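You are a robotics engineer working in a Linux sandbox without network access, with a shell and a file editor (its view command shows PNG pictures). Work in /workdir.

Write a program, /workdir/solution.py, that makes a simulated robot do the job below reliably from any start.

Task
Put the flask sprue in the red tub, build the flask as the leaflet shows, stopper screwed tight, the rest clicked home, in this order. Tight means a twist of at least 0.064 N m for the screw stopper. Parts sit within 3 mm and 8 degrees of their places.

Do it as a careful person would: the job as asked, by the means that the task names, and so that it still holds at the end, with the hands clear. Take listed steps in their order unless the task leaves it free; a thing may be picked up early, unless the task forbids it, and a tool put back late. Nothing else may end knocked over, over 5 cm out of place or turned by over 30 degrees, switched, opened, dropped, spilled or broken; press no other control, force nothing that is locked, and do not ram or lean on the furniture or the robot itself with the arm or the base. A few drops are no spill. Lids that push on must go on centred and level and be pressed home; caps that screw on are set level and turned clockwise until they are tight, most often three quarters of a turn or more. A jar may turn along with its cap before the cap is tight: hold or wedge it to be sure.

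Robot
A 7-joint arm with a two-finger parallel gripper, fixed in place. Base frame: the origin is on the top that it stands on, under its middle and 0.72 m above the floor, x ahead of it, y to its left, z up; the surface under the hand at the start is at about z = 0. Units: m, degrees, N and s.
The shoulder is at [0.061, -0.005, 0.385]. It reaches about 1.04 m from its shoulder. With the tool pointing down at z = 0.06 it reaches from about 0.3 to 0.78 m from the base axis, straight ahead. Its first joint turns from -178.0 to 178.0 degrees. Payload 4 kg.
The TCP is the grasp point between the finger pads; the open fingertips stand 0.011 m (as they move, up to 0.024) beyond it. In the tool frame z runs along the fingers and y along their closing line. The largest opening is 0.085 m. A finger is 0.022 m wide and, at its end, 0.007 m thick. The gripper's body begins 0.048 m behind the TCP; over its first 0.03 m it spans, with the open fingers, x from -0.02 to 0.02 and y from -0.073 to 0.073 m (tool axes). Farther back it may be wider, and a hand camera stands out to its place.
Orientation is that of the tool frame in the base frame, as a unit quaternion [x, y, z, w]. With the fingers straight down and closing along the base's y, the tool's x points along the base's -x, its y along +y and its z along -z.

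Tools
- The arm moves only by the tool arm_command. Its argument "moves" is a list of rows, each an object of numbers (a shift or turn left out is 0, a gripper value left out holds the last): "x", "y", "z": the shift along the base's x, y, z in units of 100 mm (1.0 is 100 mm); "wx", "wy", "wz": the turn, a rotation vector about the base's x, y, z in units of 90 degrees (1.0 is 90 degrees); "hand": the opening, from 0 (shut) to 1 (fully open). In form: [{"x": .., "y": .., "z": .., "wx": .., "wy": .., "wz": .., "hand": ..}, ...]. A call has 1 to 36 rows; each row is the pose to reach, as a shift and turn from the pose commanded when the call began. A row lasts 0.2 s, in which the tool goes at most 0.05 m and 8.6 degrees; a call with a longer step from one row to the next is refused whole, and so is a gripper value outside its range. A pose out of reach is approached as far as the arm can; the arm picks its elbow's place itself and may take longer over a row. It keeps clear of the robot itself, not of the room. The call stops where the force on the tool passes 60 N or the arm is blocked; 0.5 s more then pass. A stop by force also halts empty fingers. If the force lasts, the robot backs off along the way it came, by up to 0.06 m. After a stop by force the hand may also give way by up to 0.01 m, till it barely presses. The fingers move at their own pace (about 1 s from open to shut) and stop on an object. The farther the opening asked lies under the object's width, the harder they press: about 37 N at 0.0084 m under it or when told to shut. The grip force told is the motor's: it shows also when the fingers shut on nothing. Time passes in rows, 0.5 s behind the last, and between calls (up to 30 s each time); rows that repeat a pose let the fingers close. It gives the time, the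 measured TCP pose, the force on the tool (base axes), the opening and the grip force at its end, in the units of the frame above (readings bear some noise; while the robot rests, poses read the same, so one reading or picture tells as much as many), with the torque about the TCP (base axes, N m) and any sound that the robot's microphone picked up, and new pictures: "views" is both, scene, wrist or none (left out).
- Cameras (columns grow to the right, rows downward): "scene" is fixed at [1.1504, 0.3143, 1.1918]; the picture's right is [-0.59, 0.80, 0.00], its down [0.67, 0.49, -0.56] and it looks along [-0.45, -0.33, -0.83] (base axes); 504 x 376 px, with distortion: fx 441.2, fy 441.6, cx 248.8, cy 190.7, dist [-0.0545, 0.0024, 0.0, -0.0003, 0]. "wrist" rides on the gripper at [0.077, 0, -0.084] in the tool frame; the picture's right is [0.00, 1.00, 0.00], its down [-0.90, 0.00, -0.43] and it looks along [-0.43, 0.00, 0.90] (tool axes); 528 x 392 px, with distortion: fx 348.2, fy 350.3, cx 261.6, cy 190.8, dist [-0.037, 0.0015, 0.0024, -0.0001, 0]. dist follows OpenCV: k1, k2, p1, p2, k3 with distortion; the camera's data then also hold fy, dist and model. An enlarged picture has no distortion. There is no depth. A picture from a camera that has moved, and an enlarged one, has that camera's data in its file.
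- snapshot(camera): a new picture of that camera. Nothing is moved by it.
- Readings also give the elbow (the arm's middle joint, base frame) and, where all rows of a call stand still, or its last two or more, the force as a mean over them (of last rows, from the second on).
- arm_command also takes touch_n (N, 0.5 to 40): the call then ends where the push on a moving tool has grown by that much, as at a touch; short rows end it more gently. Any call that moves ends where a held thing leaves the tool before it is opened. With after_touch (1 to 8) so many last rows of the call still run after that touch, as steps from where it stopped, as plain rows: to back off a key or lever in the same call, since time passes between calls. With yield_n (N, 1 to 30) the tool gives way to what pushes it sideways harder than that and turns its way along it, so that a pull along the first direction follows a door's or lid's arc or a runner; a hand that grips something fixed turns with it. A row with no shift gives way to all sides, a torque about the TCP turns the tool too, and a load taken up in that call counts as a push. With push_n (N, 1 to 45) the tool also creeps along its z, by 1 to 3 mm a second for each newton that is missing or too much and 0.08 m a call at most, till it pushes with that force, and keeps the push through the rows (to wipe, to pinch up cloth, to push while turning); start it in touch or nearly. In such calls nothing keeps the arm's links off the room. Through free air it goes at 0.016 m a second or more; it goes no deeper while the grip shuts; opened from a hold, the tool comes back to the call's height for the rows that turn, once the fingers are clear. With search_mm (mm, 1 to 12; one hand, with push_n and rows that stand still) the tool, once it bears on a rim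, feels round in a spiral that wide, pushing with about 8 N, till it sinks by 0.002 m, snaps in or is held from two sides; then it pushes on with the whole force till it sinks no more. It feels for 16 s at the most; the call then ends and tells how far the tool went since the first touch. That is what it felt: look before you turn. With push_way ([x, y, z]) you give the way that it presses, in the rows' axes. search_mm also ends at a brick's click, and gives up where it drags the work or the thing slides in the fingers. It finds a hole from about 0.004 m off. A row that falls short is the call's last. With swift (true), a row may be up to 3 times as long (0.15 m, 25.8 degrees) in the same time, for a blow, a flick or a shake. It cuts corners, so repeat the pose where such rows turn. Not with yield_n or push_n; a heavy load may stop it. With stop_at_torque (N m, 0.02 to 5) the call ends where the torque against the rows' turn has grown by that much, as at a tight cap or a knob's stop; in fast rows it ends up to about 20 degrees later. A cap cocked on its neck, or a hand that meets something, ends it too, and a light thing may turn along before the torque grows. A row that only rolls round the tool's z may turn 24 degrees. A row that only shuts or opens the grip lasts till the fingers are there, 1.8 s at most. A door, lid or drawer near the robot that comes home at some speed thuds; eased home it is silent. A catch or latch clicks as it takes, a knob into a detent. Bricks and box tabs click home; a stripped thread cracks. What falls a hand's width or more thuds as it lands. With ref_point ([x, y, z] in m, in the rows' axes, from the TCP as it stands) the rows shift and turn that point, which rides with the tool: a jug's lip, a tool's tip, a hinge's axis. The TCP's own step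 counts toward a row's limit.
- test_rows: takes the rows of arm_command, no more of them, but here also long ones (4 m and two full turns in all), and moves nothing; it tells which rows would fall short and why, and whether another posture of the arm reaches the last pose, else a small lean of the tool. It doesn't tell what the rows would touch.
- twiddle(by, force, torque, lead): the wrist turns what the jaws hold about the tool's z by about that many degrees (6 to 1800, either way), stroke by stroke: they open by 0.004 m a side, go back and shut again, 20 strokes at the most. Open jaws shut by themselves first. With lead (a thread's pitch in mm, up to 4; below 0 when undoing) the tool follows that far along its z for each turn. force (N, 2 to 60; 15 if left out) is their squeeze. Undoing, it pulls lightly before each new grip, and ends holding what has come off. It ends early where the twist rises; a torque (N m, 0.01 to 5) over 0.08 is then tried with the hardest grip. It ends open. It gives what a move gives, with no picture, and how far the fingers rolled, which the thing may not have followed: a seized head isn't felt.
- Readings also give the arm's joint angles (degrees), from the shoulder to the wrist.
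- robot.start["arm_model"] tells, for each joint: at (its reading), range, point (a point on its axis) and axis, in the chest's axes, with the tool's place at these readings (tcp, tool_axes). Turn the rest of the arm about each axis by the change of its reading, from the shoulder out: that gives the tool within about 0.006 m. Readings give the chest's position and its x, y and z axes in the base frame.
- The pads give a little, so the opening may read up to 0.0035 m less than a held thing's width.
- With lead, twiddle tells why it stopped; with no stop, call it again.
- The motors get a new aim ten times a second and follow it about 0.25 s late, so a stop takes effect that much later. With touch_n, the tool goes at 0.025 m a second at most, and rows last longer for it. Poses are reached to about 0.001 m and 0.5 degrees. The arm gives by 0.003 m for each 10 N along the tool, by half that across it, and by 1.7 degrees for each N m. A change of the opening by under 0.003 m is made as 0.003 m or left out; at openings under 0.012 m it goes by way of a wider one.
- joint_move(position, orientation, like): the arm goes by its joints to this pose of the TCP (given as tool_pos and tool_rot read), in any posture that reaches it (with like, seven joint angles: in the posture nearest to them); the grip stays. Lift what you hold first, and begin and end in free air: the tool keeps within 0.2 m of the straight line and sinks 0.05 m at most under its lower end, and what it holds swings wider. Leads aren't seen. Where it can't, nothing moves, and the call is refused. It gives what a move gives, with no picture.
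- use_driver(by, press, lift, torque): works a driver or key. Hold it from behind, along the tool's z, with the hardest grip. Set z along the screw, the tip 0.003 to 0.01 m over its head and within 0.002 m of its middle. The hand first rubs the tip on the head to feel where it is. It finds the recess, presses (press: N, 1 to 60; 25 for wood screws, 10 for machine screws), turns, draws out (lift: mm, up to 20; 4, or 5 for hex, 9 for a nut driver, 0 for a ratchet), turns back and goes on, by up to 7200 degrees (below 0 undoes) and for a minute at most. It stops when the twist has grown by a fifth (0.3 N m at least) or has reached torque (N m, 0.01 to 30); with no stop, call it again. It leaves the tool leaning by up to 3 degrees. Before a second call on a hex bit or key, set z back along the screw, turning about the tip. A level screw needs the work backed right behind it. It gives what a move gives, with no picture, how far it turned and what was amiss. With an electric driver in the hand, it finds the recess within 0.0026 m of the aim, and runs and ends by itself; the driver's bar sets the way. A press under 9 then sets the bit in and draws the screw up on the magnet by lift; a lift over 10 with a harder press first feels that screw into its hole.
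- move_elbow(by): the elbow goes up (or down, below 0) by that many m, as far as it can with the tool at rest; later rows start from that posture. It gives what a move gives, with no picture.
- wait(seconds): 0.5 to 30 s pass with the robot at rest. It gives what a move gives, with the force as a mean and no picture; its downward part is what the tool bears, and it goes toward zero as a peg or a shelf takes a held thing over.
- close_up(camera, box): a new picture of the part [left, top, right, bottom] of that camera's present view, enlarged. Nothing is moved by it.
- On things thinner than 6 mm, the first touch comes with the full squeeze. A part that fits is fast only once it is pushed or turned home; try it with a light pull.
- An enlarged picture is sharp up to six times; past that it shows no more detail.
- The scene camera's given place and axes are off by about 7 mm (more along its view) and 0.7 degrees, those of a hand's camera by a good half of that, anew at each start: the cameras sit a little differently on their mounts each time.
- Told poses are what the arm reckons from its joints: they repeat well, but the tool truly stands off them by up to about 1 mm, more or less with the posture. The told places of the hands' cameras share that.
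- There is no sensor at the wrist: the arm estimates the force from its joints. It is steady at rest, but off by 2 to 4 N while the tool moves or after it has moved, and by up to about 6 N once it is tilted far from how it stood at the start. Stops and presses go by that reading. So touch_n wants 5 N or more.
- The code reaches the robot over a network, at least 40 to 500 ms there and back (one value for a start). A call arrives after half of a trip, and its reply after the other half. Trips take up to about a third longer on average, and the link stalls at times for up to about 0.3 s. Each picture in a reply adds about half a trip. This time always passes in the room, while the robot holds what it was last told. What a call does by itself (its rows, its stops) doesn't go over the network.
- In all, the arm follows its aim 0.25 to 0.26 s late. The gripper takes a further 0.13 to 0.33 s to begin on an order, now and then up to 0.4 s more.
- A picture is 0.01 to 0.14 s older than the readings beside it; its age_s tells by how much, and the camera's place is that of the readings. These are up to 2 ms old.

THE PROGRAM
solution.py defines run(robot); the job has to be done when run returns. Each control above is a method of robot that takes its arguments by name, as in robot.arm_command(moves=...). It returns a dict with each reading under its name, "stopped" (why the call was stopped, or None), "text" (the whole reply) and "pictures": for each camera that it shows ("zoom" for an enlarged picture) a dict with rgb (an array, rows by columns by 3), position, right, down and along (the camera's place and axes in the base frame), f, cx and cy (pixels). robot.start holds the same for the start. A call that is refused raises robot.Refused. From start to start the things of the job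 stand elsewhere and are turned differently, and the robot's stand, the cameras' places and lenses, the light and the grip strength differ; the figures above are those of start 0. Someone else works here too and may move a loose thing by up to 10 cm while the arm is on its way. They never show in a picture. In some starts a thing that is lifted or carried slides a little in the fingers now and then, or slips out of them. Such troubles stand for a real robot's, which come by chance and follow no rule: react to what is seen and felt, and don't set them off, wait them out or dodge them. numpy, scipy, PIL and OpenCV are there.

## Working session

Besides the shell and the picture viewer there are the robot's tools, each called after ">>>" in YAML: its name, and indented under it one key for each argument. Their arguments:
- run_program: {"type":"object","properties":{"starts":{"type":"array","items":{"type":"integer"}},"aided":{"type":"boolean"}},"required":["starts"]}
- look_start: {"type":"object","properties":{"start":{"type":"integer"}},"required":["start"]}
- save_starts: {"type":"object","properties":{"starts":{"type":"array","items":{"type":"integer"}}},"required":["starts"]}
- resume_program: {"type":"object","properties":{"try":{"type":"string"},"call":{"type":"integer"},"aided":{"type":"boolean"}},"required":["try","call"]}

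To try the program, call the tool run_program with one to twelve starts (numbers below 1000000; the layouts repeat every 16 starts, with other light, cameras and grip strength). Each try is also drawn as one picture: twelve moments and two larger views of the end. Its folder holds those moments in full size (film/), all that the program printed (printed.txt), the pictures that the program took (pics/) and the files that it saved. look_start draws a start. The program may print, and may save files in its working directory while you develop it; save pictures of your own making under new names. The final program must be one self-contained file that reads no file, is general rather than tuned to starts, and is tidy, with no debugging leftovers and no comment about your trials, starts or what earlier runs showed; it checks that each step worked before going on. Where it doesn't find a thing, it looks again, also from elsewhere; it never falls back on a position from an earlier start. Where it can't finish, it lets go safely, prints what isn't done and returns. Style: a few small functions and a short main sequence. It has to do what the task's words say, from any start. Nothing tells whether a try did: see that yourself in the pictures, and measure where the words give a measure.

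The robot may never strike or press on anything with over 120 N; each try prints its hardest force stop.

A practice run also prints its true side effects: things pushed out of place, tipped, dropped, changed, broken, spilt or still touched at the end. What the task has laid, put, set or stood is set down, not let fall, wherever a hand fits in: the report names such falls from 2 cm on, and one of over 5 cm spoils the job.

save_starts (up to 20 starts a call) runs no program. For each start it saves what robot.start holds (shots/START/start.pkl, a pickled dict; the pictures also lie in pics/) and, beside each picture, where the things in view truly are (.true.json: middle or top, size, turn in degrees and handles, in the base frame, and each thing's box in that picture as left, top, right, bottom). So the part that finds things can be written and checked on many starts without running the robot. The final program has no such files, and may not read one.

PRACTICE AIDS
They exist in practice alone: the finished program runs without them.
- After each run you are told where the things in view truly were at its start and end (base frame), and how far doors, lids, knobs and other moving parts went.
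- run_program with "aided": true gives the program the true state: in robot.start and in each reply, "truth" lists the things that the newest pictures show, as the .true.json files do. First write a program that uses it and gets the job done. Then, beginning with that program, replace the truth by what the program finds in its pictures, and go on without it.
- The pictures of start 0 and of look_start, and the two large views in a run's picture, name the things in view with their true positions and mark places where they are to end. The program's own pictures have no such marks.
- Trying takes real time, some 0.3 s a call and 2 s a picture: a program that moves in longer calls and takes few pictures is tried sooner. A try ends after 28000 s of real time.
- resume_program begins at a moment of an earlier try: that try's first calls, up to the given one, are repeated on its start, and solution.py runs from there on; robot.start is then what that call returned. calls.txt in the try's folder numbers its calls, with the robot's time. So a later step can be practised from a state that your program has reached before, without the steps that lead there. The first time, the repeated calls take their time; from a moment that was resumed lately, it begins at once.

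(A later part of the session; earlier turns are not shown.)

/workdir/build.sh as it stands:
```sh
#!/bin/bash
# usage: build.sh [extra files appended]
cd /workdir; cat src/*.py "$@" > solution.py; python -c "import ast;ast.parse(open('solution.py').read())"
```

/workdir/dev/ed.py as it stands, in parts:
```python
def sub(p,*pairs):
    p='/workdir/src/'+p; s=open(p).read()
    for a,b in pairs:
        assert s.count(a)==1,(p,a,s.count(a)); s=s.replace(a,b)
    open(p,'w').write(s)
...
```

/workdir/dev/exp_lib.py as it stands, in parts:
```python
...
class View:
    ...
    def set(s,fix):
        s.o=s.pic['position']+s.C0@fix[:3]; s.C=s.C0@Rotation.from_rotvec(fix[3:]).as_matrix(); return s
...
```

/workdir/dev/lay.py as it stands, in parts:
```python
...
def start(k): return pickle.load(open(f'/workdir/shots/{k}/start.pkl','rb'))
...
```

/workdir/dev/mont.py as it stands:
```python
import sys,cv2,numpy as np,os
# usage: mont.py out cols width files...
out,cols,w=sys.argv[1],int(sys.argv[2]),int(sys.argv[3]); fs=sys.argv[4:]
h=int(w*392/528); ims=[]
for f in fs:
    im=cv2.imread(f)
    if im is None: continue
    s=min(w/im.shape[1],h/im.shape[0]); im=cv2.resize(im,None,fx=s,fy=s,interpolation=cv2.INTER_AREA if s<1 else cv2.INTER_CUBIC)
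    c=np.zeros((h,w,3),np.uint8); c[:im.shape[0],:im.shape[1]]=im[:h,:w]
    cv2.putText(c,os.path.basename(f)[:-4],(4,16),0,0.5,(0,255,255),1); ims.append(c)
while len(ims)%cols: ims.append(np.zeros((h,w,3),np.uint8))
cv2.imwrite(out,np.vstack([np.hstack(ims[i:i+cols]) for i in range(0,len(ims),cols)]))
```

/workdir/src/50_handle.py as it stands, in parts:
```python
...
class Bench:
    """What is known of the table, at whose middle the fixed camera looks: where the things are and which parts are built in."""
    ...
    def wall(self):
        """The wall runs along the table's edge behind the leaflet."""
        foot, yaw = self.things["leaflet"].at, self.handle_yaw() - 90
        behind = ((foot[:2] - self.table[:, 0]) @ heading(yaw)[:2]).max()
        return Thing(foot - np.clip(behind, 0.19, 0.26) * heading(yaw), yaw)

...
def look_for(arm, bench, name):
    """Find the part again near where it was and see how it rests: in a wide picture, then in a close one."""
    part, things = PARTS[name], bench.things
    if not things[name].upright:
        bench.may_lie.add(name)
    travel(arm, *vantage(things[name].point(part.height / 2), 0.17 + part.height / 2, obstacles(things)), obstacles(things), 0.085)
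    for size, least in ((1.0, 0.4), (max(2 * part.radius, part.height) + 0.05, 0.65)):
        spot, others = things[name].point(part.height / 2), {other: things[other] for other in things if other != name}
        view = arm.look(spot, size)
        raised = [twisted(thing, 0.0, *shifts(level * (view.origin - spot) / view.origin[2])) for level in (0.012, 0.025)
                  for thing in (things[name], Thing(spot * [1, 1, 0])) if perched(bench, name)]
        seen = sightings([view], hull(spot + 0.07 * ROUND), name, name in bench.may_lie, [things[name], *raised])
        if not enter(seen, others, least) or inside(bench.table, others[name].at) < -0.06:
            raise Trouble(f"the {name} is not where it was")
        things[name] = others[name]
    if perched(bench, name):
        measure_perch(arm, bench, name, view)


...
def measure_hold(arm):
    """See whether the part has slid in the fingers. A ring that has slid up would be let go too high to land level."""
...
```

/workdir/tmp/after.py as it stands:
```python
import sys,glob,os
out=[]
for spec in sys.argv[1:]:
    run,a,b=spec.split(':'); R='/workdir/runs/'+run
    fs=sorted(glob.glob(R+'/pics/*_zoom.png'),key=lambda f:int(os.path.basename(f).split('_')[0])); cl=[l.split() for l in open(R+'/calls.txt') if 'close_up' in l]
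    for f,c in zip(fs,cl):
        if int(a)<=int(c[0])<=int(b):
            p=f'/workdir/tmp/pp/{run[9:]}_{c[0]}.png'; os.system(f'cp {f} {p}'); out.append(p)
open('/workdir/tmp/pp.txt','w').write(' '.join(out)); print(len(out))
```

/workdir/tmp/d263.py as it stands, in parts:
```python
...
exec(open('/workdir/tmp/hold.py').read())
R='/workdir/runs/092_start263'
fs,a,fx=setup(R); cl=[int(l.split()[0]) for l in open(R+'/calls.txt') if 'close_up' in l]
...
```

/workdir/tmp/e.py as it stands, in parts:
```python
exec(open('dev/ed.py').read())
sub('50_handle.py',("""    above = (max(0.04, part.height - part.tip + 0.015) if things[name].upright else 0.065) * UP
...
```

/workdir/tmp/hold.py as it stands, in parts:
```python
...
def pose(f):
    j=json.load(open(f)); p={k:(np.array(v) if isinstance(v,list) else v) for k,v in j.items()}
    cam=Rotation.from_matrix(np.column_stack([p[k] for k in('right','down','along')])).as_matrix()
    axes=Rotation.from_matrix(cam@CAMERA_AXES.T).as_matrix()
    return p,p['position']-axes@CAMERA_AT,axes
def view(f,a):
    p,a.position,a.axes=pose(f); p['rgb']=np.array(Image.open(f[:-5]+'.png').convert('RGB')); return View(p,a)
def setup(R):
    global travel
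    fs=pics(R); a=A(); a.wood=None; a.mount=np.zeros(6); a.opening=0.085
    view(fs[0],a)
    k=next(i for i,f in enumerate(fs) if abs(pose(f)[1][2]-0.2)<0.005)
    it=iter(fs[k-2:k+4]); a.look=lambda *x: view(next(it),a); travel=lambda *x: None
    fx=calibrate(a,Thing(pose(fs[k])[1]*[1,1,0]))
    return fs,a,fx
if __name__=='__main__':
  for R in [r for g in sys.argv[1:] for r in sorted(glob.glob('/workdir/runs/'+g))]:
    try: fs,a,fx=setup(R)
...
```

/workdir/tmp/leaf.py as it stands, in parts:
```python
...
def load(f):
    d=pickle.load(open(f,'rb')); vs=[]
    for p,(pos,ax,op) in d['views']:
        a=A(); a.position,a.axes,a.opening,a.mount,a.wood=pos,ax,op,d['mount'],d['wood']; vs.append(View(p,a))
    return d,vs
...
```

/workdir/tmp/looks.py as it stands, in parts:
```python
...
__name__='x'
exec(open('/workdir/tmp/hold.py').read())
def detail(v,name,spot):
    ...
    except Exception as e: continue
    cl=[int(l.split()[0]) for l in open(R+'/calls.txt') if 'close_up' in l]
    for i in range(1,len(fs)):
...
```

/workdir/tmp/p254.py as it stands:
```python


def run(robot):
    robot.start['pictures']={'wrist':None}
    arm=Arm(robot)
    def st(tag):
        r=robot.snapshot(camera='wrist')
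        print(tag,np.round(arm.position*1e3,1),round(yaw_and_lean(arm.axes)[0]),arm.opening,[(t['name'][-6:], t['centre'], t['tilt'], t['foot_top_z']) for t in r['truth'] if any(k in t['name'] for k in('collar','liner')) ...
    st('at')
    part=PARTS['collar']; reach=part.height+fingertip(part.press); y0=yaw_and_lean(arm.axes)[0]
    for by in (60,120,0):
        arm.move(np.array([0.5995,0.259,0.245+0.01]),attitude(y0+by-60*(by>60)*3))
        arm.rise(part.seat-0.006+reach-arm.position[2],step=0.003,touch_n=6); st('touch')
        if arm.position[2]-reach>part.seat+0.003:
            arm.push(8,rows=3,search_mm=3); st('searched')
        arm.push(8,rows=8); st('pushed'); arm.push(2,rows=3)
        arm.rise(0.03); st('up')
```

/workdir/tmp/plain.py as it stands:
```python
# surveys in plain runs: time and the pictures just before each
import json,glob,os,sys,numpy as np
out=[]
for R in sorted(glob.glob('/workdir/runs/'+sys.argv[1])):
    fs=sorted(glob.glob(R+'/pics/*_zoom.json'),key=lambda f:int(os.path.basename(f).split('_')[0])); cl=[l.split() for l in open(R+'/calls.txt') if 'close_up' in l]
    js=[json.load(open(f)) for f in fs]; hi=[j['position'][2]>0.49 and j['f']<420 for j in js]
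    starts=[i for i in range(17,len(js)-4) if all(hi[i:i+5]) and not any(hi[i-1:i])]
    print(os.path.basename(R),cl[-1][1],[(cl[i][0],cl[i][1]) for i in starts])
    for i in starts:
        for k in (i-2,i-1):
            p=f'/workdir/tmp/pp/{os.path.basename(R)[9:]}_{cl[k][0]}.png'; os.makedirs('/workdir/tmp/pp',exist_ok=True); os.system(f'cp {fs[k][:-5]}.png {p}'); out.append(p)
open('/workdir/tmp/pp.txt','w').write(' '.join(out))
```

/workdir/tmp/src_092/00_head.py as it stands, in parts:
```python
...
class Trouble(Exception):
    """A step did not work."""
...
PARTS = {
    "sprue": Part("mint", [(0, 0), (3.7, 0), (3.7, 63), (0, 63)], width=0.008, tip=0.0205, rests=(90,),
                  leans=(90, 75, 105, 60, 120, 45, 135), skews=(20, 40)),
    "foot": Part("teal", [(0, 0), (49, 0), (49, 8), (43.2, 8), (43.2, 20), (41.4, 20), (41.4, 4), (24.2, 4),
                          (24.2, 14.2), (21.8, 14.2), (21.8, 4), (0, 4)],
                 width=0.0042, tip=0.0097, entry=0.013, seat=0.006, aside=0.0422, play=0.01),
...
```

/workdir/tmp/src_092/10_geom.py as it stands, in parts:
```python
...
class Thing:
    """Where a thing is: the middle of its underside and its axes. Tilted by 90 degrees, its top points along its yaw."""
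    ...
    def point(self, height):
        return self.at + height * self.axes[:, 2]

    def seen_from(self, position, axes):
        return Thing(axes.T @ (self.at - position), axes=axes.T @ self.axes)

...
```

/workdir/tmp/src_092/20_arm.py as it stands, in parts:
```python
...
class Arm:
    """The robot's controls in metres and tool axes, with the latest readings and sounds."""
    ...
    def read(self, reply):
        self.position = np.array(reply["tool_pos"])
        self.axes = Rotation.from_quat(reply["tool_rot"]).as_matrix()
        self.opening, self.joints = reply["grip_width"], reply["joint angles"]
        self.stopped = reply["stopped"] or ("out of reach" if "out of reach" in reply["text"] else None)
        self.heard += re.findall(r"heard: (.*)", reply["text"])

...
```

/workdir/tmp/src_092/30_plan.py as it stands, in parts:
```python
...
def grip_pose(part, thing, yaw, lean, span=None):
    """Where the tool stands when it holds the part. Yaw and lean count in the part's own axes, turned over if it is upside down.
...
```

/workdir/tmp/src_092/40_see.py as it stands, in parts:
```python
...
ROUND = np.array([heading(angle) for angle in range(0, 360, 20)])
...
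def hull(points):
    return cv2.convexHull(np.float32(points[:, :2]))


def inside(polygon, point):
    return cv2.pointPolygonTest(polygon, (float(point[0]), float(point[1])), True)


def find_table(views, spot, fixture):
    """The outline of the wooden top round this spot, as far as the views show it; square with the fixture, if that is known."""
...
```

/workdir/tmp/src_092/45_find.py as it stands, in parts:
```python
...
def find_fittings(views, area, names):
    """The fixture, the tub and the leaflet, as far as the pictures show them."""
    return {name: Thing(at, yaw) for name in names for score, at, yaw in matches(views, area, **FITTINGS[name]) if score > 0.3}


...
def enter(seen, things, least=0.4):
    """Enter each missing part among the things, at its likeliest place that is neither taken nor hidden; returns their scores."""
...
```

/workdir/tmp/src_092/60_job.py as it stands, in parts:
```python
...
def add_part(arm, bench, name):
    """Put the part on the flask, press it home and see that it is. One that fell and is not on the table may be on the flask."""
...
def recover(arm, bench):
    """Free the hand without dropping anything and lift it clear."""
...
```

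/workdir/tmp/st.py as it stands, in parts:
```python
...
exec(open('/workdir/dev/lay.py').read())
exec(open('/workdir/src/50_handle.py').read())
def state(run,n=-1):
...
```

```bash
cd /workdir && python3 - <<'EOF'
exec(open('dev/ed.py').read())
sub('50_handle.py',
('''    """Find the part again near where it was and see how it rests: in a wide picture, then in a close one."""
''','''    """Find the part again near where it was and see how it rests: in a wide picture, then in a close one.

    The table's edge and what lies behind it can pass for an outline, so a place there needs a better match.
    """
'''),
('''        seen = sightings([view], hull(spot + 0.07 * ROUND), name, name in bench.may_lie, [things[name], *raised])
        if not enter(seen, others, least) or inside(bench.table, others[name].at) < -0.06:
            raise Trouble(f"the {name} is not where it was")
''','''        seen = sightings([view], hull(spot + 0.07 * ROUND), name, name in bench.may_lie, [things[name], *raised])
        seen = [(score, name, thing, eye) for score, _, thing, eye in seen
                if score > 1.5 * least or inside(bench.table, thing.point(part.height / 2)) > 0.02]
        if not enter(seen, others, least) or inside(bench.table, others[name].at) < -0.06:
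            raise Trouble(f"the {name} is not where it was")
'''))
EOF
./build.sh; cat > tmp/d263b.py <<'EOF'
__name__='x'
exec(open('/workdir/tmp/hold.py').read())
_s=sightings
def sightings(*x):
    r=_s(*x); print('   ',[(round(s[0],2),s[2].at[:2].round(3).tolist(),round(inside(b.table,s[2].point(PARTS[s[1]].height/2)),3)) for s in sorted(r,key=lambda s:-s[0])[:2]]); return r
vantage=lambda *x:(0,0)
for run,mid,cases in (('092_start263',(0.5,-0.15),[(337,'spring',(1.054,-0.406)),(401,'spring',None),(461,'spring',None),(142,'spring',None),(521,'spring',None),(1042,'spring',None)]),('092_start259',(0.5,0.25),[(-1,'gasket',None)]),('092_start254',(0.55,0.25),[(544,'spring',None),(459,'collar',None),(539,'button',None)])):
    R='/workdir/runs/'+run
    fs,a,fx=setup(R); cl=[int(l.split()[0]) for l in open(R+'/calls.txt') if 'close_up' in l]
    first=[v for v in [view(f,a) for f,c in zip(fs,cl) if c<=75] if v.origin[2]>0.49 and v.picture['f']<420]
    b=Bench.__new__(Bench); b.table=find_table(first,np.r_[mid,0],fx); b.may_lie=set()
    for call,name,at in cases:
        if call<0:
            call=[cl[i-1] for i in range(1,len(fs)) if cl[i]>398 and np.linalg.norm(pose(fs[i])[1]-pose(fs[i-1])[1])<0.0005 and pose(fs[i-1])[0]['f']<420]; print(call); call=call[0]
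        i=cl.index(call); a.opening=0.085
        if at is None:
            _,pos,axes=pose(fs[i]); at=(pos+(0.17+PARTS[name].height/2)*axes[:,2])[:2]
        b.things={'fixture':fx,name:Thing(np.r_[at,0])}; it=iter(fs[i:i+2]); a.look=lambda *x: view(next(it),a)
        print(run,call,name,np.round(at,3))
        try: look_for(a,b,name); print('  accepted',b.things[name].at.round(3))
        except Trouble as e: print('  rejected')
EOF
timeout 250 python3 tmp/d263b.py
```

```text
092_start263 337 spring [ 1.054 -0.406]
    [(np.float64(0.7), [1.059, -0.459], -0.001), (np.float64(0.45), [1.046, -0.475], 0.012)]
    [(np.float64(0.71), [1.054, -0.457], 0.004), (np.float64(0.61), [1.064, -0.465], -0.006)]
  rejected
092_start263 401 spring [ 1.06  -0.413]
    [(np.float64(0.68), [1.047, -0.45], 0.01), (np.float64(0.46), [1.046, -0.474], 0.012)]
    [(np.float64(0.74), [1.058, -0.46], 0.0), (np.float64(0.57), [1.047, -0.486], 0.01)]
  rejected
092_start263 461 spring [ 1.054 -0.406]
    [(np.float64(0.68), [1.046, -0.447], 0.011), (np.float64(0.46), [1.047, -0.472], 0.011)]
    [(np.float64(0.73), [1.056, -0.458], 0.001), (np.float64(0.59), [1.047, -0.485], 0.01)]
  rejected
092_start263 142 spring [0.997 0.108]
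    [(np.float64(0.84), [1.049, 0.104], 0.004), (0.41, [0.964, 0.192], -0.084)]
    [(np.float64(0.9), [1.034, 0.117], -0.009), (np.float64(0.66), [1.063, 0.112], -0.006)]
  rejected
092_start263 521 spring [1.056 0.004]
    [(0.41, [1.003, 0.108], -0.0), (0.41, [1.0, -0.101], 0.058)]
    []
  rejected
092_start263 1042 spring [ 0.583 -0.013]
    [(np.float64(1.36), [0.579, -0.013], 0.122), (np.float64(0.71), [0.579, -0.013], 0.122)]
    [(np.float64(1.77), [0.579, -0.014], 0.122), (np.float64(1.12), [0.579, -0.014], 0.122)]
  accepted [ 0.579 -0.014  0.   ]
[446, 557, 572]
092_start259 446 gasket [0.267 0.465]
    [(np.float64(1.49), [0.268, 0.466], 0.043), (np.float64(0.92), [0.268, 0.466], 0.043)]
    [(np.float64(1.9), [0.268, 0.466], 0.043), (np.float64(1.36), [0.268, 0.466], 0.043)]
  accepted [0.268 0.466 0.   ]
092_start254 544 spring [0.712 0.487]
    [(np.float64(1.68), [0.712, 0.485], 0.024), (np.float64(1.33), [0.712, 0.485], 0.024)]
    [(np.float64(1.92), [0.712, 0.485], 0.024), (np.float64(1.71), [0.712, 0.485], 0.024)]
  accepted [0.712 0.485 0.   ]
092_start254 459 collar [0.92  0.534]
    [(np.float64(0.48), [0.96, 0.551], -0.043), (np.float64(0.44), [0.921, 0.587], -0.079)]
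  rejected
092_start254 539 button [0.368 0.461]
    [(np.float64(1.54), [0.369, 0.459], 0.05), (np.float64(1.26), [0.369, 0.459], 0.05)]
    [(np.float64(1.92), [0.369, 0.459], 0.05), (np.float64(1.55), [0.369, 0.459], 0.05)]
  accepted [0.369 0.459 0.   ]
```

```bash
cd /workdir; cat > tmp/mk254.py <<'EOF'
__name__='x'
exec(open('/workdir/tmp/hold.py').read())
R='/workdir/runs/092_start254'
fs,a,fx=setup(R); cl=[int(l.split()[0]) for l in open(R+'/calls.txt') if 'close_up' in l]
first=[v for v in [view(f,a) for f,c in zip(fs,cl) if c<=75] if v.origin[2]>0.49 and v.picture['f']<420]
table=find_table(first,np.array([0.55,0.25,0]),fx); th={'fixture':fx}; th.update(find_fittings(first,table,['tub','leaflet']))
th.update({n:Thing(p,y) for n,p,y in [('foot',(.6,.259,.006),0),('cushion',(.6,.259,.01),0),('liner',(.5995,.259,.0225),0),('strainer',(.704,.269,0),0),('spring',(.711,.485,0),0),('inner cup',(.321,.394,0),0),('shell',(.407,.228,0),-15),('gasket',(.422,.37,0),0),('stopper',(.607,.448,0),0),('button',(.368,.459,0),0),('cup',(.193,.423,0),0)]})
open('/workdir/tmp/p254.py','w').write(f'''

def run(robot):
    robot.start['pictures']={{'wrist':robot.snapshot(camera='wrist')['pictures']['wrist'],'scene':robot.snapshot(camera='scene')['pictures']['scene']}}
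    for k,v in robot.wait(seconds=0.5).items():
        if k!='pictures': robot.start[k]=v
    arm,bench=Arm(robot),Bench(robot)
    arm.mount,arm.wood=np.array({a.mount.tolist()}),np.float32({a.wood.tolist()})
    bench.table=np.float32({table.tolist()}); bench.things={{n:Thing(p,y) for n,(p,y) in { {n:(t.at.tolist(),float(t.yaw)) for n,t in th.items()} }.items()}}
    bench.things['wall']=bench.wall(); bench.built=['foot','cushion','liner']; bench.surveyed,bench.sprue=True,'in the tub'; bench.may_lie.add('collar')
    part=PARTS['collar']; arm.holding,arm.asked='collar',0.0055; arm.hold=Thing(np.zeros(3)).seen_from(*grip_pose(part,Thing(np.zeros(3)),0,0))
    try:
        measure_hold(arm); print('no alarm')
    except Trouble as t:
        print(t); recover(arm,bench); print(bench.things['collar'].at)
    add_part(arm,bench,'collar'); print(bench.things['collar'].at)
''')
EOF
python3 tmp/mk254.py && ./build.sh tmp/p254.py
```

```text
(no output)
```

>>> resume_program:
  try: "092_start254"
  call: 383

```text
start 254: the program ran to its end; ended at 764 s after 53 calls; force stops 0; side effects: none; picture: runs/095_start254/film.png
truly, at the start (base frame, m): flask sprue middle [0.391, 0.331, 0.048], turned -175.0 degrees; red tub top [0.225, 0.253, 0.004], turned 176.0 degrees; flask foot middle [0.735, 0.391, 0.01], turned -123.0 degrees; liner cushion middle [0.557, 0.354, 0.01], turned 143.0 degrees; steel liner middle [0.892, 0.376, 0.085], turned 126.0 degrees; rubber collar middle [0.683, 0.159, 0.005], turned 163.0 degrees; tea strainer middle [0.704, 0.269, 0.019], turned -112.0 degrees; stopper spring middle [0.711, 0.485, 0.01], turned -89.0 degrees; inner cup middle [0.321, 0.394, 0.015], turned -62.0 degrees; small flask shell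 middle [0.386, 0.211, 0.04], turned -175.0 degrees; neck gasket middle [0.422, 0.37, 0.004], turned 159.0 degrees; screw stopper middle [0.607, 0.448, 0.013], turned 52.0 degrees; pouring button middle [0.368, 0.459, 0.008], turned 91.0 degrees; flask cup middle [0.193, 0.423, 0.026], turned 81.0 degrees; leaflet middle [0.595, -0.005, 0.133], turned -179.0 degrees
truly, at the end (base frame, m): flask sprue middle [0.224, 0.252, 0.036], turned 59.0 degrees; red tub top [0.225, 0.253, 0.004], turned 176.0 degrees; flask foot middle [0.6, 0.259, 0.016], turned -129.0 degrees; steel liner middle [0.6, 0.259, 0.107], turned 126.0 degrees; rubber collar middle [0.6, 0.259, 0.183], turned 151.0 degrees; tea strainer middle [0.704, 0.269, 0.019], turned -112.0 degrees; stopper spring middle [0.711, 0.485, 0.01], turned -89.0 degrees; inner cup middle [0.321, 0.394, 0.015], turned -62.0 degrees; small flask shell middle [0.424, 0.223, 0.098], turned -15.0 degrees; neck gasket middle [0.422, 0.37, 0.004], turned 159.0 degrees; screw stopper middle [0.607, 0.448, 0.013], turned 52.0 degrees; pouring button middle [0.368, 0.459, 0.008], turned 91.0 degrees; flask cup middle [0.193, 0.423, 0.026], turned 81.0 degrees; leaflet middle [0.595, -0.005, 0.133], turned -179.0 degrees; red tub middle [0.225, 0.253, 0.023], turned 176.0 degrees
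the collar has slid up in the fingers
[0.5454677  0.39162031 0.        ]
[0.60031451 0.25904592 0.176525  ]
```

```bash
cd /workdir && ./build.sh && python3 tmp/unused.py; cp solution.py tmp/solution_096.py && rm -rf tmp/src_096 && cp -r src tmp/src_096 && diff tmp/solution_092.py solution.py
```

```text
unused def run
145 functions; longest [(22, 'outline'), (22, 'travel'), (23, 'calibrate'), (24, 'matches'), (24, 'pick_up'), (27, 'pry_sprue'), (27, 'sightings'), (32, 'columns')]
longest lines [130, 130, 131, 131, 131, 131, 131, 131, 131, 132, 132, 132] 10
[] [] []
1030c1030,1033
<     """Find the part again near where it was and see how it rests: in a wide picture, then in a close one."""
---
>     """Find the part again near where it was and see how it rests: in a wide picture, then in a close one.
> 
>     The table's edge and what lies behind it can pass for an outline, so a place there needs a better match.
>     """
1040a1044,1045
>         seen = [(score, name, thing, eye) for score, _, thing, eye in seen
>                 if score > 1.5 * least or inside(bench.table, thing.point(part.height / 2)) > 0.02]
1109c1114
<     """See whether the part has slid down in the fingers."""
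---
>     """See whether the part has slid in the fingers. A ring that has slid up would be let go too high to land level."""
1114,1115c1119,1122
<     if sharp > max(part.sharp, 1.4 * unmoved):
<         arm.hold.at += arm.axes[2] * min(found.at[2] - thing.at[2], 0.0)
---
>     slid = found.at[2] - thing.at[2] if sharp > max(part.sharp, 1.4 * unmoved) else 0.0
>     if part.aside and slid > 0.003:
>         raise Trouble(f"the {arm.holding} has slid up in the fingers")
>     arm.hold.at += arm.axes[2] * min(slid, 0.0)
```

>>> run_program:
  starts: [266,267,268,269,270,271,272,273,274,275,276,277]

```text
start 266: the program ran to its end; ended at 1734 s after 867 calls; force stops 0; side effects: none; picture: runs/096_start266/film.png
truly, at the start (base frame, m): flask sprue middle [0.407, -0.303, 0.048], turned 4.0 degrees; red tub top [0.193, -0.206, 0.004], turned 178.0 degrees; flask foot middle [0.727, -0.02, 0.01], turned -180.0 degrees; liner cushion middle [0.915, 0.039, 0.01], turned 62.0 degrees; steel liner middle [0.88, -0.06, 0.085], turned 128.0 degrees; rubber collar middle [0.858, -0.185, 0.005], turned -46.0 degrees; tea strainer middle [0.739, -0.234, 0.019], turned 109.0 degrees; stopper spring middle [0.551, 0.065, 0.01], turned 125.0 degrees; inner cup middle [0.35, -0.026, 0.015], turned -180.0 degrees; small flask shell middle [0.414, -0.183, 0.04], turned 4.0 degrees; neck gasket middle [0.509, -0.224, 0.004], turned 7.0 degrees; screw stopper middle [0.538, -0.021, 0.013], turned 114.0 degrees; pouring button middle [0.32, 0.063, 0.008], turned 114.0 degrees; flask cup middle [0.227, -0.024, 0.026], turned -44.0 degrees; leaflet middle [0.673, -0.38, 0.133], turned 179.0 degrees; red tub middle [0.193, -0.206, 0.023], turned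 178.0 degrees
truly, at the end (base frame, m): flask sprue middle [0.191, -0.205, 0.036], turned -62.0 degrees; red tub top [0.193, -0.206, 0.004], turned 178.0 degrees; flask foot middle [0.601, -0.14, 0.016], turned -177.0 degrees; small flask shell middle [0.583, -0.14, 0.112], turned 180.0 degrees; flask cup middle [0.601, -0.14, 0.22], turned -14.0 degrees; leaflet middle [0.673, -0.38, 0.133], turned 179.0 degrees

start 267: the program ran to its end; ended at 1653 s after 860 calls; force stops 0; side effects: none; picture: runs/096_start267/film.png
truly, at the start (base frame, m): flask sprue middle [0.159, -0.425, 0.216], turned 114.0 degrees; red tub top [0.054, -0.229, 0.004], turned 149.0 degrees; flask foot middle [0.546, -0.505, 0.01], turned -62.0 degrees; liner cushion middle [0.277, -0.454, 0.01], turned -21.0 degrees; steel liner middle [0.679, -0.594, 0.085], turned -150.0 degrees; rubber collar middle [0.446, -0.637, 0.005], turned -5.0 degrees; tea strainer middle [0.553, -0.703, 0.019], turned -128.0 degrees; stopper spring middle [0.412, -0.398, 0.01], turned -150.0 degrees; inner cup middle [0.414, -0.482, 0.015], turned -59.0 degrees; small flask shell middle [0.151, -0.409, 0.098], turned 114.0 degrees; neck gasket middle [0.347, -0.375, 0.004], turned 51.0 degrees; screw stopper middle [0.234, -0.596, 0.013], turned -97.0 degrees; pouring button middle [0.37, -0.316, 0.008], turned -95.0 degrees; flask cup middle [0.274, -0.259, 0.026], turned -85.0 degrees; leaflet middle [0.056, -0.629, 0.133], turned 137.0 degrees; red tub middle [0.054, -0.229, 0.023], turned 149.0 degrees
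truly, at the end (base frame, m): flask sprue middle [0.056, -0.226, 0.036], turned 86.0 degrees; red tub top [0.054, -0.229, 0.004], turned 149.0 degrees; flask foot middle [0.326, -0.523, 0.016], turned -78.0 degrees; small flask shell middle [0.314, -0.511, 0.112], turned 135.0 degrees; flask cup middle [0.326, -0.524, 0.22], turned -100.0 degrees; leaflet middle [0.056, -0.629, 0.133], turned 137.0 degrees

start 268: the program ran to its end; ended at 1486 s after 787 calls; force stops 0; side effects: none; picture: runs/096_start268/film.png
truly, at the start (base frame, m): flask sprue middle [0.322, 0.45, 0.048], turned 151.0 degrees; red tub top [0.126, 0.234, 0.004], turned 139.0 degrees; flask foot middle [0.281, 0.606, 0.01], turned -128.0 degrees; liner cushion middle [0.494, 0.514, 0.01], turned -51.0 degrees; steel liner middle [0.455, 0.631, 0.085], turned 34.0 degrees; rubber collar middle [0.495, 0.77, 0.005], turned -33.0 degrees; tea strainer middle [0.538, 0.565, 0.019], turned -99.0 degrees; stopper spring middle [0.315, 0.522, 0.01], turned -107.0 degrees; inner cup middle [0.176, 0.437, 0.015], turned -130.0 degrees; small flask shell middle [0.251, 0.354, 0.04], turned 151.0 degrees; neck gasket middle [0.407, 0.363, 0.004], turned -76.0 degrees; screw stopper middle [0.241, 0.491, 0.013], turned -64.0 degrees; pouring button middle [0.1, 0.476, 0.008], turned 39.0 degrees; flask cup middle [0.037, 0.343, 0.026], turned -155.0 degrees; leaflet middle [0.582, 0.311, 0.133], turned -130.0 degrees; red tub middle [0.126, 0.234, 0.023], turned 139.0 degrees
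truly, at the end (base frame, m): flask sprue middle [0.138, 0.248, 0.036], turned 60.0 degrees; red tub top [0.126, 0.234, 0.004], turned 139.0 degrees; flask foot middle [0.382, 0.467, 0.016], turned -145.0 degrees; small flask shell middle [0.369, 0.455, 0.112], turned -136.0 degrees; flask cup middle [0.382, 0.468, 0.22], turned 175.0 degrees; leaflet middle [0.582, 0.311, 0.133], turned -130.0 degrees

start 269: the program ran to its end; ended at 1615 s after 824 calls; force stops 0; side effects: none; picture: runs/096_start269/film.png
truly, at the start (base frame, m): flask sprue middle [0.402, -0.177, 0.216], turned 165.0 degrees; flask foot middle [0.594, 0.056, 0.01], turned 74.0 degrees; liner cushion middle [0.466, -0.024, 0.01], turned 95.0 degrees; steel liner middle [0.905, -0.34, 0.085], turned 174.0 degrees; rubber collar middle [0.771, -0.139, 0.005], turned -66.0 degrees; tea strainer middle [0.943, -0.014, 0.019], turned 125.0 degrees; inner cup middle [0.303, 0.047, 0.015], turned -159.0 degrees; small flask shell middle [0.385, -0.173, 0.098], turned 165.0 degrees; neck gasket middle [0.524, -0.219, 0.004], turned 52.0 degrees; screw stopper middle [0.691, -0.058, 0.013], turned -33.0 degrees; pouring button middle [0.545, -0.057, 0.008], turned -121.0 degrees; flask cup middle [0.362, -0.041, 0.026], turned -175.0 degrees
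truly, at the end (base frame, m): flask sprue middle [0.228, -0.195, 0.036], turned 135.0 degrees; red tub top [0.231, -0.195, 0.004], turned 180.0 degrees; flask foot middle [0.601, -0.14, 0.016], turned 58.0 degrees; small flask shell middle [0.583, -0.14, 0.112], turned 180.0 degrees; flask cup middle [0.601, -0.14, 0.22], turned 170.0 degrees; leaflet middle [0.588, -0.375, 0.133], turned -178.0 degrees

start 270: the program ran to its end; ended at 1379 s after 763 calls; force stops 0; side effects: none; picture: runs/096_start270/film.png
truly, at the start (base frame, m): flask sprue middle [0.391, 0.331, 0.048], turned -175.0 degrees; red tub top [0.225, 0.253, 0.004], turned 176.0 degrees; flask foot middle [0.735, 0.391, 0.01], turned -123.0 degrees; liner cushion middle [0.557, 0.354, 0.01], turned 143.0 degrees; steel liner middle [0.892, 0.376, 0.085], turned 126.0 degrees; rubber collar middle [0.683, 0.159, 0.005], turned 163.0 degrees; tea strainer middle [0.704, 0.269, 0.019], turned -112.0 degrees; stopper spring middle [0.711, 0.485, 0.01], turned -89.0 degrees; inner cup middle [0.321, 0.394, 0.015], turned -62.0 degrees; small flask shell middle [0.386, 0.211, 0.04], turned -175.0 degrees; neck gasket middle [0.422, 0.37, 0.004], turned 159.0 degrees; screw stopper middle [0.607, 0.448, 0.013], turned 52.0 degrees; pouring button middle [0.368, 0.459, 0.008], turned 91.0 degrees; flask cup middle [0.193, 0.423, 0.026], turned 81.0 degrees; leaflet middle [0.595, -0.005, 0.133], turned -179.0 degrees
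truly, at the end (base frame, m): flask sprue middle [0.225, 0.251, 0.036], turned 57.0 degrees; red tub top [0.225, 0.253, 0.004], turned 176.0 degrees; flask foot middle [0.601, 0.26, 0.016], turned -113.0 degrees; small flask shell middle [0.583, 0.261, 0.112], turned 176.0 degrees; flask cup middle [0.601, 0.26, 0.22], turned 37.0 degrees; leaflet middle [0.595, -0.005, 0.133], turned -179.0 degrees

start 271: the program ran to its end; ended at 1713 s after 901 calls; force stops 0; side effects: none; picture: runs/096_start271/film.png
truly, at the start (base frame, m): flask sprue middle [0.307, -0.114, 0.048], turned -119.0 degrees; red tub top [0.206, -0.231, 0.004], turned -176.0 degrees; flask foot middle [0.769, -0.037, 0.01], turned -8.0 degrees; liner cushion middle [0.455, -0.011, 0.01], turned 106.0 degrees; steel liner middle [0.739, -0.179, 0.085], turned -113.0 degrees; rubber collar middle [0.896, -0.012, 0.005], turned 172.0 degrees; tea strainer middle [0.894, 0.06, 0.019], turned 157.0 degrees; stopper spring middle [0.611, 0.052, 0.01], turned -97.0 degrees; inner cup middle [0.438, 0.072, 0.015], turned 29.0 degrees; small flask shell middle [0.404, -0.185, 0.04], turned -119.0 degrees; neck gasket middle [0.575, -0.25, 0.004], turned -72.0 degrees; screw stopper middle [0.609, -0.013, 0.013], turned -62.0 degrees; pouring button middle [0.348, 0.019, 0.008], turned -138.0 degrees; flask cup middle [0.233, -0.037, 0.026], turned 177.0 degrees; leaflet middle [0.65, -0.409, 0.133], turned 177.0 degrees
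truly, at the end (base frame, m): flask sprue middle [0.205, -0.232, 0.036], turned 120.0 degrees; red tub top [0.206, -0.231, 0.004], turned -176.0 degrees; flask foot middle [0.6, -0.14, 0.016], turned 83.0 degrees; small flask shell middle [0.582, -0.14, 0.112], turned 180.0 degrees; flask cup middle [0.6, -0.141, 0.22], turned 175.0 degrees; leaflet middle [0.65, -0.409, 0.133], turned 177.0 degrees

start 272: the program ran to its end; ended at 1657 s after 812 calls; force stops 0; side effects: none; picture: runs/096_start272/film.png
truly, at the start (base frame, m): flask sprue middle [0.507, -0.244, 0.048], turned 65.0 degrees; red tub top [0.209, -0.212, 0.004], turned -75.0 degrees; flask foot middle [0.717, 0.037, 0.01], turned -177.0 degrees; liner cushion middle [0.833, -0.027, 0.01], turned -122.0 degrees; steel liner middle [0.784, -0.129, 0.085], turned -139.0 degrees; rubber collar middle [0.932, -0.174, 0.005], turned -71.0 degrees; tea strainer middle [0.947, -0.012, 0.019], turned 34.0 degrees; stopper spring middle [0.376, 0.076, 0.01], turned 92.0 degrees; inner cup middle [0.527, -0.236, 0.015], turned 42.0 degrees; small flask shell middle [0.406, -0.18, 0.04], turned 65.0 degrees; neck gasket middle [0.431, 0.073, 0.004], turned -121.0 degrees; screw stopper middle [0.622, -0.044, 0.013], turned -175.0 degrees; pouring button middle [0.506, -0.024, 0.008], turned 57.0 degrees; flask cup middle [0.389, -0.042, 0.026], turned -74.0 degrees; leaflet middle [0.634, -0.417, 0.133], turned 178.0 degrees; red tub middle [0.209, -0.212, 0.023], turned -75.0 degrees
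truly, at the end (base frame, m): flask sprue middle [0.206, -0.211, 0.036], turned -61.0 degrees; red tub top [0.209, -0.212, 0.004], turned -75.0 degrees; flask foot middle [0.601, -0.141, 0.016], turned 169.0 degrees; small flask shell middle [0.583, -0.14, 0.112], turned 179.0 degrees; flask cup middle [0.601, -0.141, 0.22], turned -89.0 degrees; leaflet middle [0.634, -0.417, 0.133], turned 178.0 degrees

start 273: the program ran to its end; ended at 1820 s after 993 calls; force stops 0; side effects: none; picture: runs/096_start273/film.png
truly, at the start (base frame, m): flask sprue middle [0.347, -0.108, 0.048], turned -145.0 degrees; red tub top [0.229, -0.268, 0.004], turned -154.0 degrees; flask foot middle [0.903, -0.003, 0.01], turned -88.0 degrees; liner cushion middle [0.761, -0.003, 0.01], turned -1.0 degrees; steel liner middle [0.74, -0.213, 0.085], turned -107.0 degrees; rubber collar middle [0.893, -0.219, 0.005], turned -14.0 degrees; tea strainer middle [0.564, 0.059, 0.019], turned -19.0 degrees; stopper spring middle [0.62, -0.008, 0.01], turned -136.0 degrees; inner cup middle [0.62, -0.245, 0.015], turned 115.0 degrees; small flask shell middle [0.403, -0.213, 0.04], turned -145.0 degrees; neck gasket middle [0.551, -0.034, 0.004], turned -22.0 degrees; screw stopper middle [0.496, 0.063, 0.013], turned 20.0 degrees; pouring button middle [0.42, -0.006, 0.008], turned -74.0 degrees; flask cup middle [0.342, 0.0, 0.026], turned -84.0 degrees; leaflet middle [0.537, -0.4, 0.133], turned 177.0 degrees; red tub middle [0.229, -0.268, 0.023], turned -154.0 degrees
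truly, at the end (base frame, m): flask sprue middle [0.229, -0.267, 0.036], turned -75.0 degrees; red tub top [0.229, -0.268, 0.004], turned -154.0 degrees; flask foot middle [0.601, -0.14, 0.016], turned -83.0 degrees; small flask shell middle [0.583, -0.14, 0.112], turned 179.0 degrees; flask cup middle [0.601, -0.14, 0.22], turned -99.0 degrees; leaflet middle [0.537, -0.4, 0.133], turned 177.0 degrees

start 274: the program ran to its end; ended at 1565 s after 864 calls; force stops 0; side effects: none; picture: runs/096_start274/film.png
truly, at the start (base frame, m): flask sprue middle [0.402, 0.233, 0.048], turned 86.0 degrees; red tub top [0.086, 0.329, 0.004], turned -155.0 degrees; flask foot middle [0.696, 0.41, 0.01], turned -130.0 degrees; liner cushion middle [0.855, 0.263, 0.01], turned 67.0 degrees; steel liner middle [0.685, 0.202, 0.085], turned 163.0 degrees; rubber collar middle [0.85, 0.396, 0.005], turned -7.0 degrees; tea strainer middle [0.545, 0.429, 0.019], turned 93.0 degrees; inner cup middle [0.466, 0.382, 0.015], turned -161.0 degrees; small flask shell middle [0.285, 0.256, 0.04], turned 86.0 degrees; neck gasket middle [0.208, 0.433, 0.004], turned -173.0 degrees; screw stopper middle [0.231, 0.36, 0.013], turned -25.0 degrees; pouring button middle [0.479, 0.474, 0.008], turned 164.0 degrees; flask cup middle [0.37, 0.36, 0.026], turned -97.0 degrees; leaflet middle [0.53, 0.016, 0.133], turned 180.0 degrees
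truly, at the end (base frame, m): flask sprue middle [0.085, 0.328, 0.036], turned 90.0 degrees; red tub top [0.086, 0.329, 0.004], turned -155.0 degrees; flask foot middle [0.5, 0.261, 0.016], turned -73.0 degrees; stopper spring middle [0.411, 0.289, 0.01], turned 76.0 degrees; inner cup middle [0.466, 0.382, 0.015], turned -161.0 degrees; small flask shell middle [0.482, 0.261, 0.112], turned 179.0 degrees; screw stopper middle [0.5, 0.261, 0.213], turned -57.0 degrees; pouring button middle [0.479, 0.474, 0.008], turned 164.0 degrees; flask cup middle [0.37, 0.36, 0.026], turned -97.0 degrees; leaflet middle [0.53, 0.016, 0.133], turned 180.0 degrees; red tub middle [0.086, 0.329, 0.023], turned -155.0 degrees
Not finished: the spring is not where it was. Not built in: spring, button, inner cup, cup.

start 275: the program ran to its end; ended at 1476 s after 818 calls; force stops 0; side effects: none; picture: runs/096_start275/film.png
truly, at the start (base frame, m): flask sprue middle [0.315, 0.23, 0.216], turned 165.0 degrees; red tub top [0.122, 0.333, 0.004], turned -172.0 degrees; flask foot middle [0.889, 0.233, 0.01], turned -28.0 degrees; liner cushion middle [0.612, 0.166, 0.01], turned -38.0 degrees; steel liner middle [0.665, 0.277, 0.085], turned 26.0 degrees; rubber collar middle [0.761, 0.139, 0.005], turned 116.0 degrees; tea strainer middle [0.752, 0.385, 0.019], turned -53.0 degrees; stopper spring middle [0.208, 0.386, 0.01], turned 33.0 degrees; inner cup middle [0.424, 0.472, 0.015], turned 139.0 degrees; small flask shell middle [0.298, 0.235, 0.098], turned 165.0 degrees; neck gasket middle [0.2, 0.507, 0.004], turned 56.0 degrees; screw stopper middle [0.091, 0.483, 0.013], turned 146.0 degrees; pouring button middle [0.41, 0.163, 0.008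], turned -16.0 degrees; flask cup middle [0.269, 0.387, 0.026], turned 94.0 degrees; red tub middle [0.122, 0.333, 0.023], turned -172.0 degrees
truly, at the end (base frame, m): flask sprue middle [0.122, 0.328, 0.036], turned -105.0 degrees; red tub top [0.122, 0.333, 0.004], turned -172.0 degrees; flask foot middle [0.501, 0.26, 0.016], turned -35.0 degrees; small flask shell middle [0.483, 0.261, 0.112], turned 177.0 degrees; flask cup middle [0.501, 0.26, 0.22], turned 63.0 degrees; leaflet middle [0.453, 0.011, 0.133], turned -178.0 degrees

start 276: the program ran to its end; ended at 1428 s after 806 calls; force stops 0; side effects: none; picture: runs/096_start276/film.png
truly, at the start (base frame, m): flask sprue middle [0.587, -0.184, 0.048], turned 83.0 degrees; red tub top [0.212, -0.25, 0.004], turned 163.0 degrees; flask foot middle [0.733, 0.021, 0.01], turned -83.0 degrees; liner cushion middle [0.574, 0.036, 0.01], turned 175.0 degrees; steel liner middle [0.834, -0.166, 0.085], turned -107.0 degrees; rubber collar middle [0.938, 0.003, 0.005], turned -118.0 degrees; tea strainer middle [0.721, -0.154, 0.019], turned -46.0 degrees; inner cup middle [0.337, -0.089, 0.015], turned 167.0 degrees; small flask shell middle [0.472, -0.154, 0.04], turned 83.0 degrees; neck gasket middle [0.351, -0.002, 0.004], turned 174.0 degrees; screw stopper middle [0.449, -0.005, 0.013], turned 155.0 degrees; pouring button middle [0.267, -0.127, 0.008], turned 62.0 degrees; flask cup middle [0.162, -0.096, 0.026], turned -33.0 degrees
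truly, at the end (base frame, m): flask sprue middle [0.212, -0.25, 0.036], turned -62.0 degrees; red tub top [0.212, -0.25, 0.004], turned 163.0 degrees; flask foot middle [0.6, -0.14, 0.016], turned -95.0 degrees; small flask shell middle [0.583, -0.14, 0.112], turned 179.0 degrees; flask cup middle [0.6, -0.14, 0.22], turned -79.0 degrees; leaflet middle [0.533, -0.407, 0.133], turned -180.0 degrees

start 277: the program ran to its end; ended at 1493 s after 823 calls; force stops 0; side effects: none; picture: runs/096_start277/film.png
truly, at the start (base frame, m): flask sprue middle [0.438, -0.199, 0.048], turned -20.0 degrees; red tub top [0.717, -0.096, 0.004], turned -178.0 degrees; flask foot middle [0.196, -0.291, 0.01], turned 131.0 degrees; liner cushion middle [0.086, -0.156, 0.01], turned -134.0 degrees; steel liner middle [0.202, -0.044, 0.085], turned -32.0 degrees; rubber collar middle [0.014, -0.242, 0.005], turned -103.0 degrees; tea strainer middle [0.055, -0.327, 0.019], turned -20.0 degrees; stopper spring middle [0.379, -0.321, 0.01], turned 143.0 degrees; inner cup middle [0.534, -0.252, 0.015], turned -26.0 degrees; small flask shell middle [0.494, -0.093, 0.04], turned -20.0 degrees; neck gasket middle [0.312, -0.291, 0.004], turned 29.0 degrees; screw stopper middle [0.745, -0.271, 0.013], turned 119.0 degrees; pouring button middle [0.592, -0.053, 0.008], turned 19.0 degrees; flask cup middle [0.629, -0.298, 0.026], turned 113.0 degrees; leaflet middle [0.389, 0.15, 0.133], turned 3.0 degrees; red tub middle [0.717, -0.096, 0.023], turned -178.0 degrees
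truly, at the end (base frame, m): flask sprue middle [0.713, -0.093, 0.036], turned -120.0 degrees; red tub top [0.718, -0.096, 0.004], turned -178.0 degrees; flask foot middle [0.351, -0.11, 0.016], turned 174.0 degrees; small flask shell middle [0.368, -0.11, 0.112], turned 0.0 degrees; flask cup middle [0.35, -0.11, 0.22], turned 128.0 degrees; leaflet middle [0.389, 0.15, 0.133], turned 3.0 degrees
```

```bash
cd /workdir; python3 tmp/plain.py '096_*'; python3 dev/mont.py tmp/m.png 8 230 $(cat tmp/pp.txt); python3 tmp/after.py 096_start274:560:864 >/dev/null; python3 - <<'EOF'
import json,glob,os
R='/workdir/runs/096_start274'
fs=sorted(glob.glob(R+'/pics/*_zoom.json'),key=lambda f:int(os.path.basename(f).split('_')[0])); cl=[l.split() for l in open(R+'/calls.txt') if 'close_up' in l]
keep=[c[0] for f,c in zip(fs,cl) if int(c[0])>=590 and not(json.load(open(f))['position'][2]>0.49)]
open('/workdir/tmp/pp.txt','w').write(' '.join(f'/workdir/tmp/pp/274_{c}.png' for c in keep)); print(keep)
EOF
python3 dev/mont.py tmp/m2.png 8 230 $(cat tmp/pp.txt)
```

```text
096_start266 1732.2 [('214', '414.7')]
096_start267 1651.1 [('312', '555.3')]
096_start268 1483.9 []
096_start269 1612.8 [('604', '1215.9')]
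096_start270 1377.0 []
096_start271 1711.4 [('165', '304.9'), ('332', '607.7')]
096_start272 1655.0 []
096_start273 1818.0 [('221', '397.2'), ('734', '1366.7'), ('810', '1490.6')]
096_start274 1561.2 [('618', '1197.5'), ('680', '1289.4'), ('742', '1385.3'), ('804', '1478.3')]
096_start275 1474.0 [('256', '434.5'), ('323', '538.1')]
096_start276 1426.7 []
096_start277 1490.9 []
['601', '607', '611', '665', '666', '670', '674', '727', '728', '732', '736', '789', '790', '794', '798', '851', '852', '856', '860']
```

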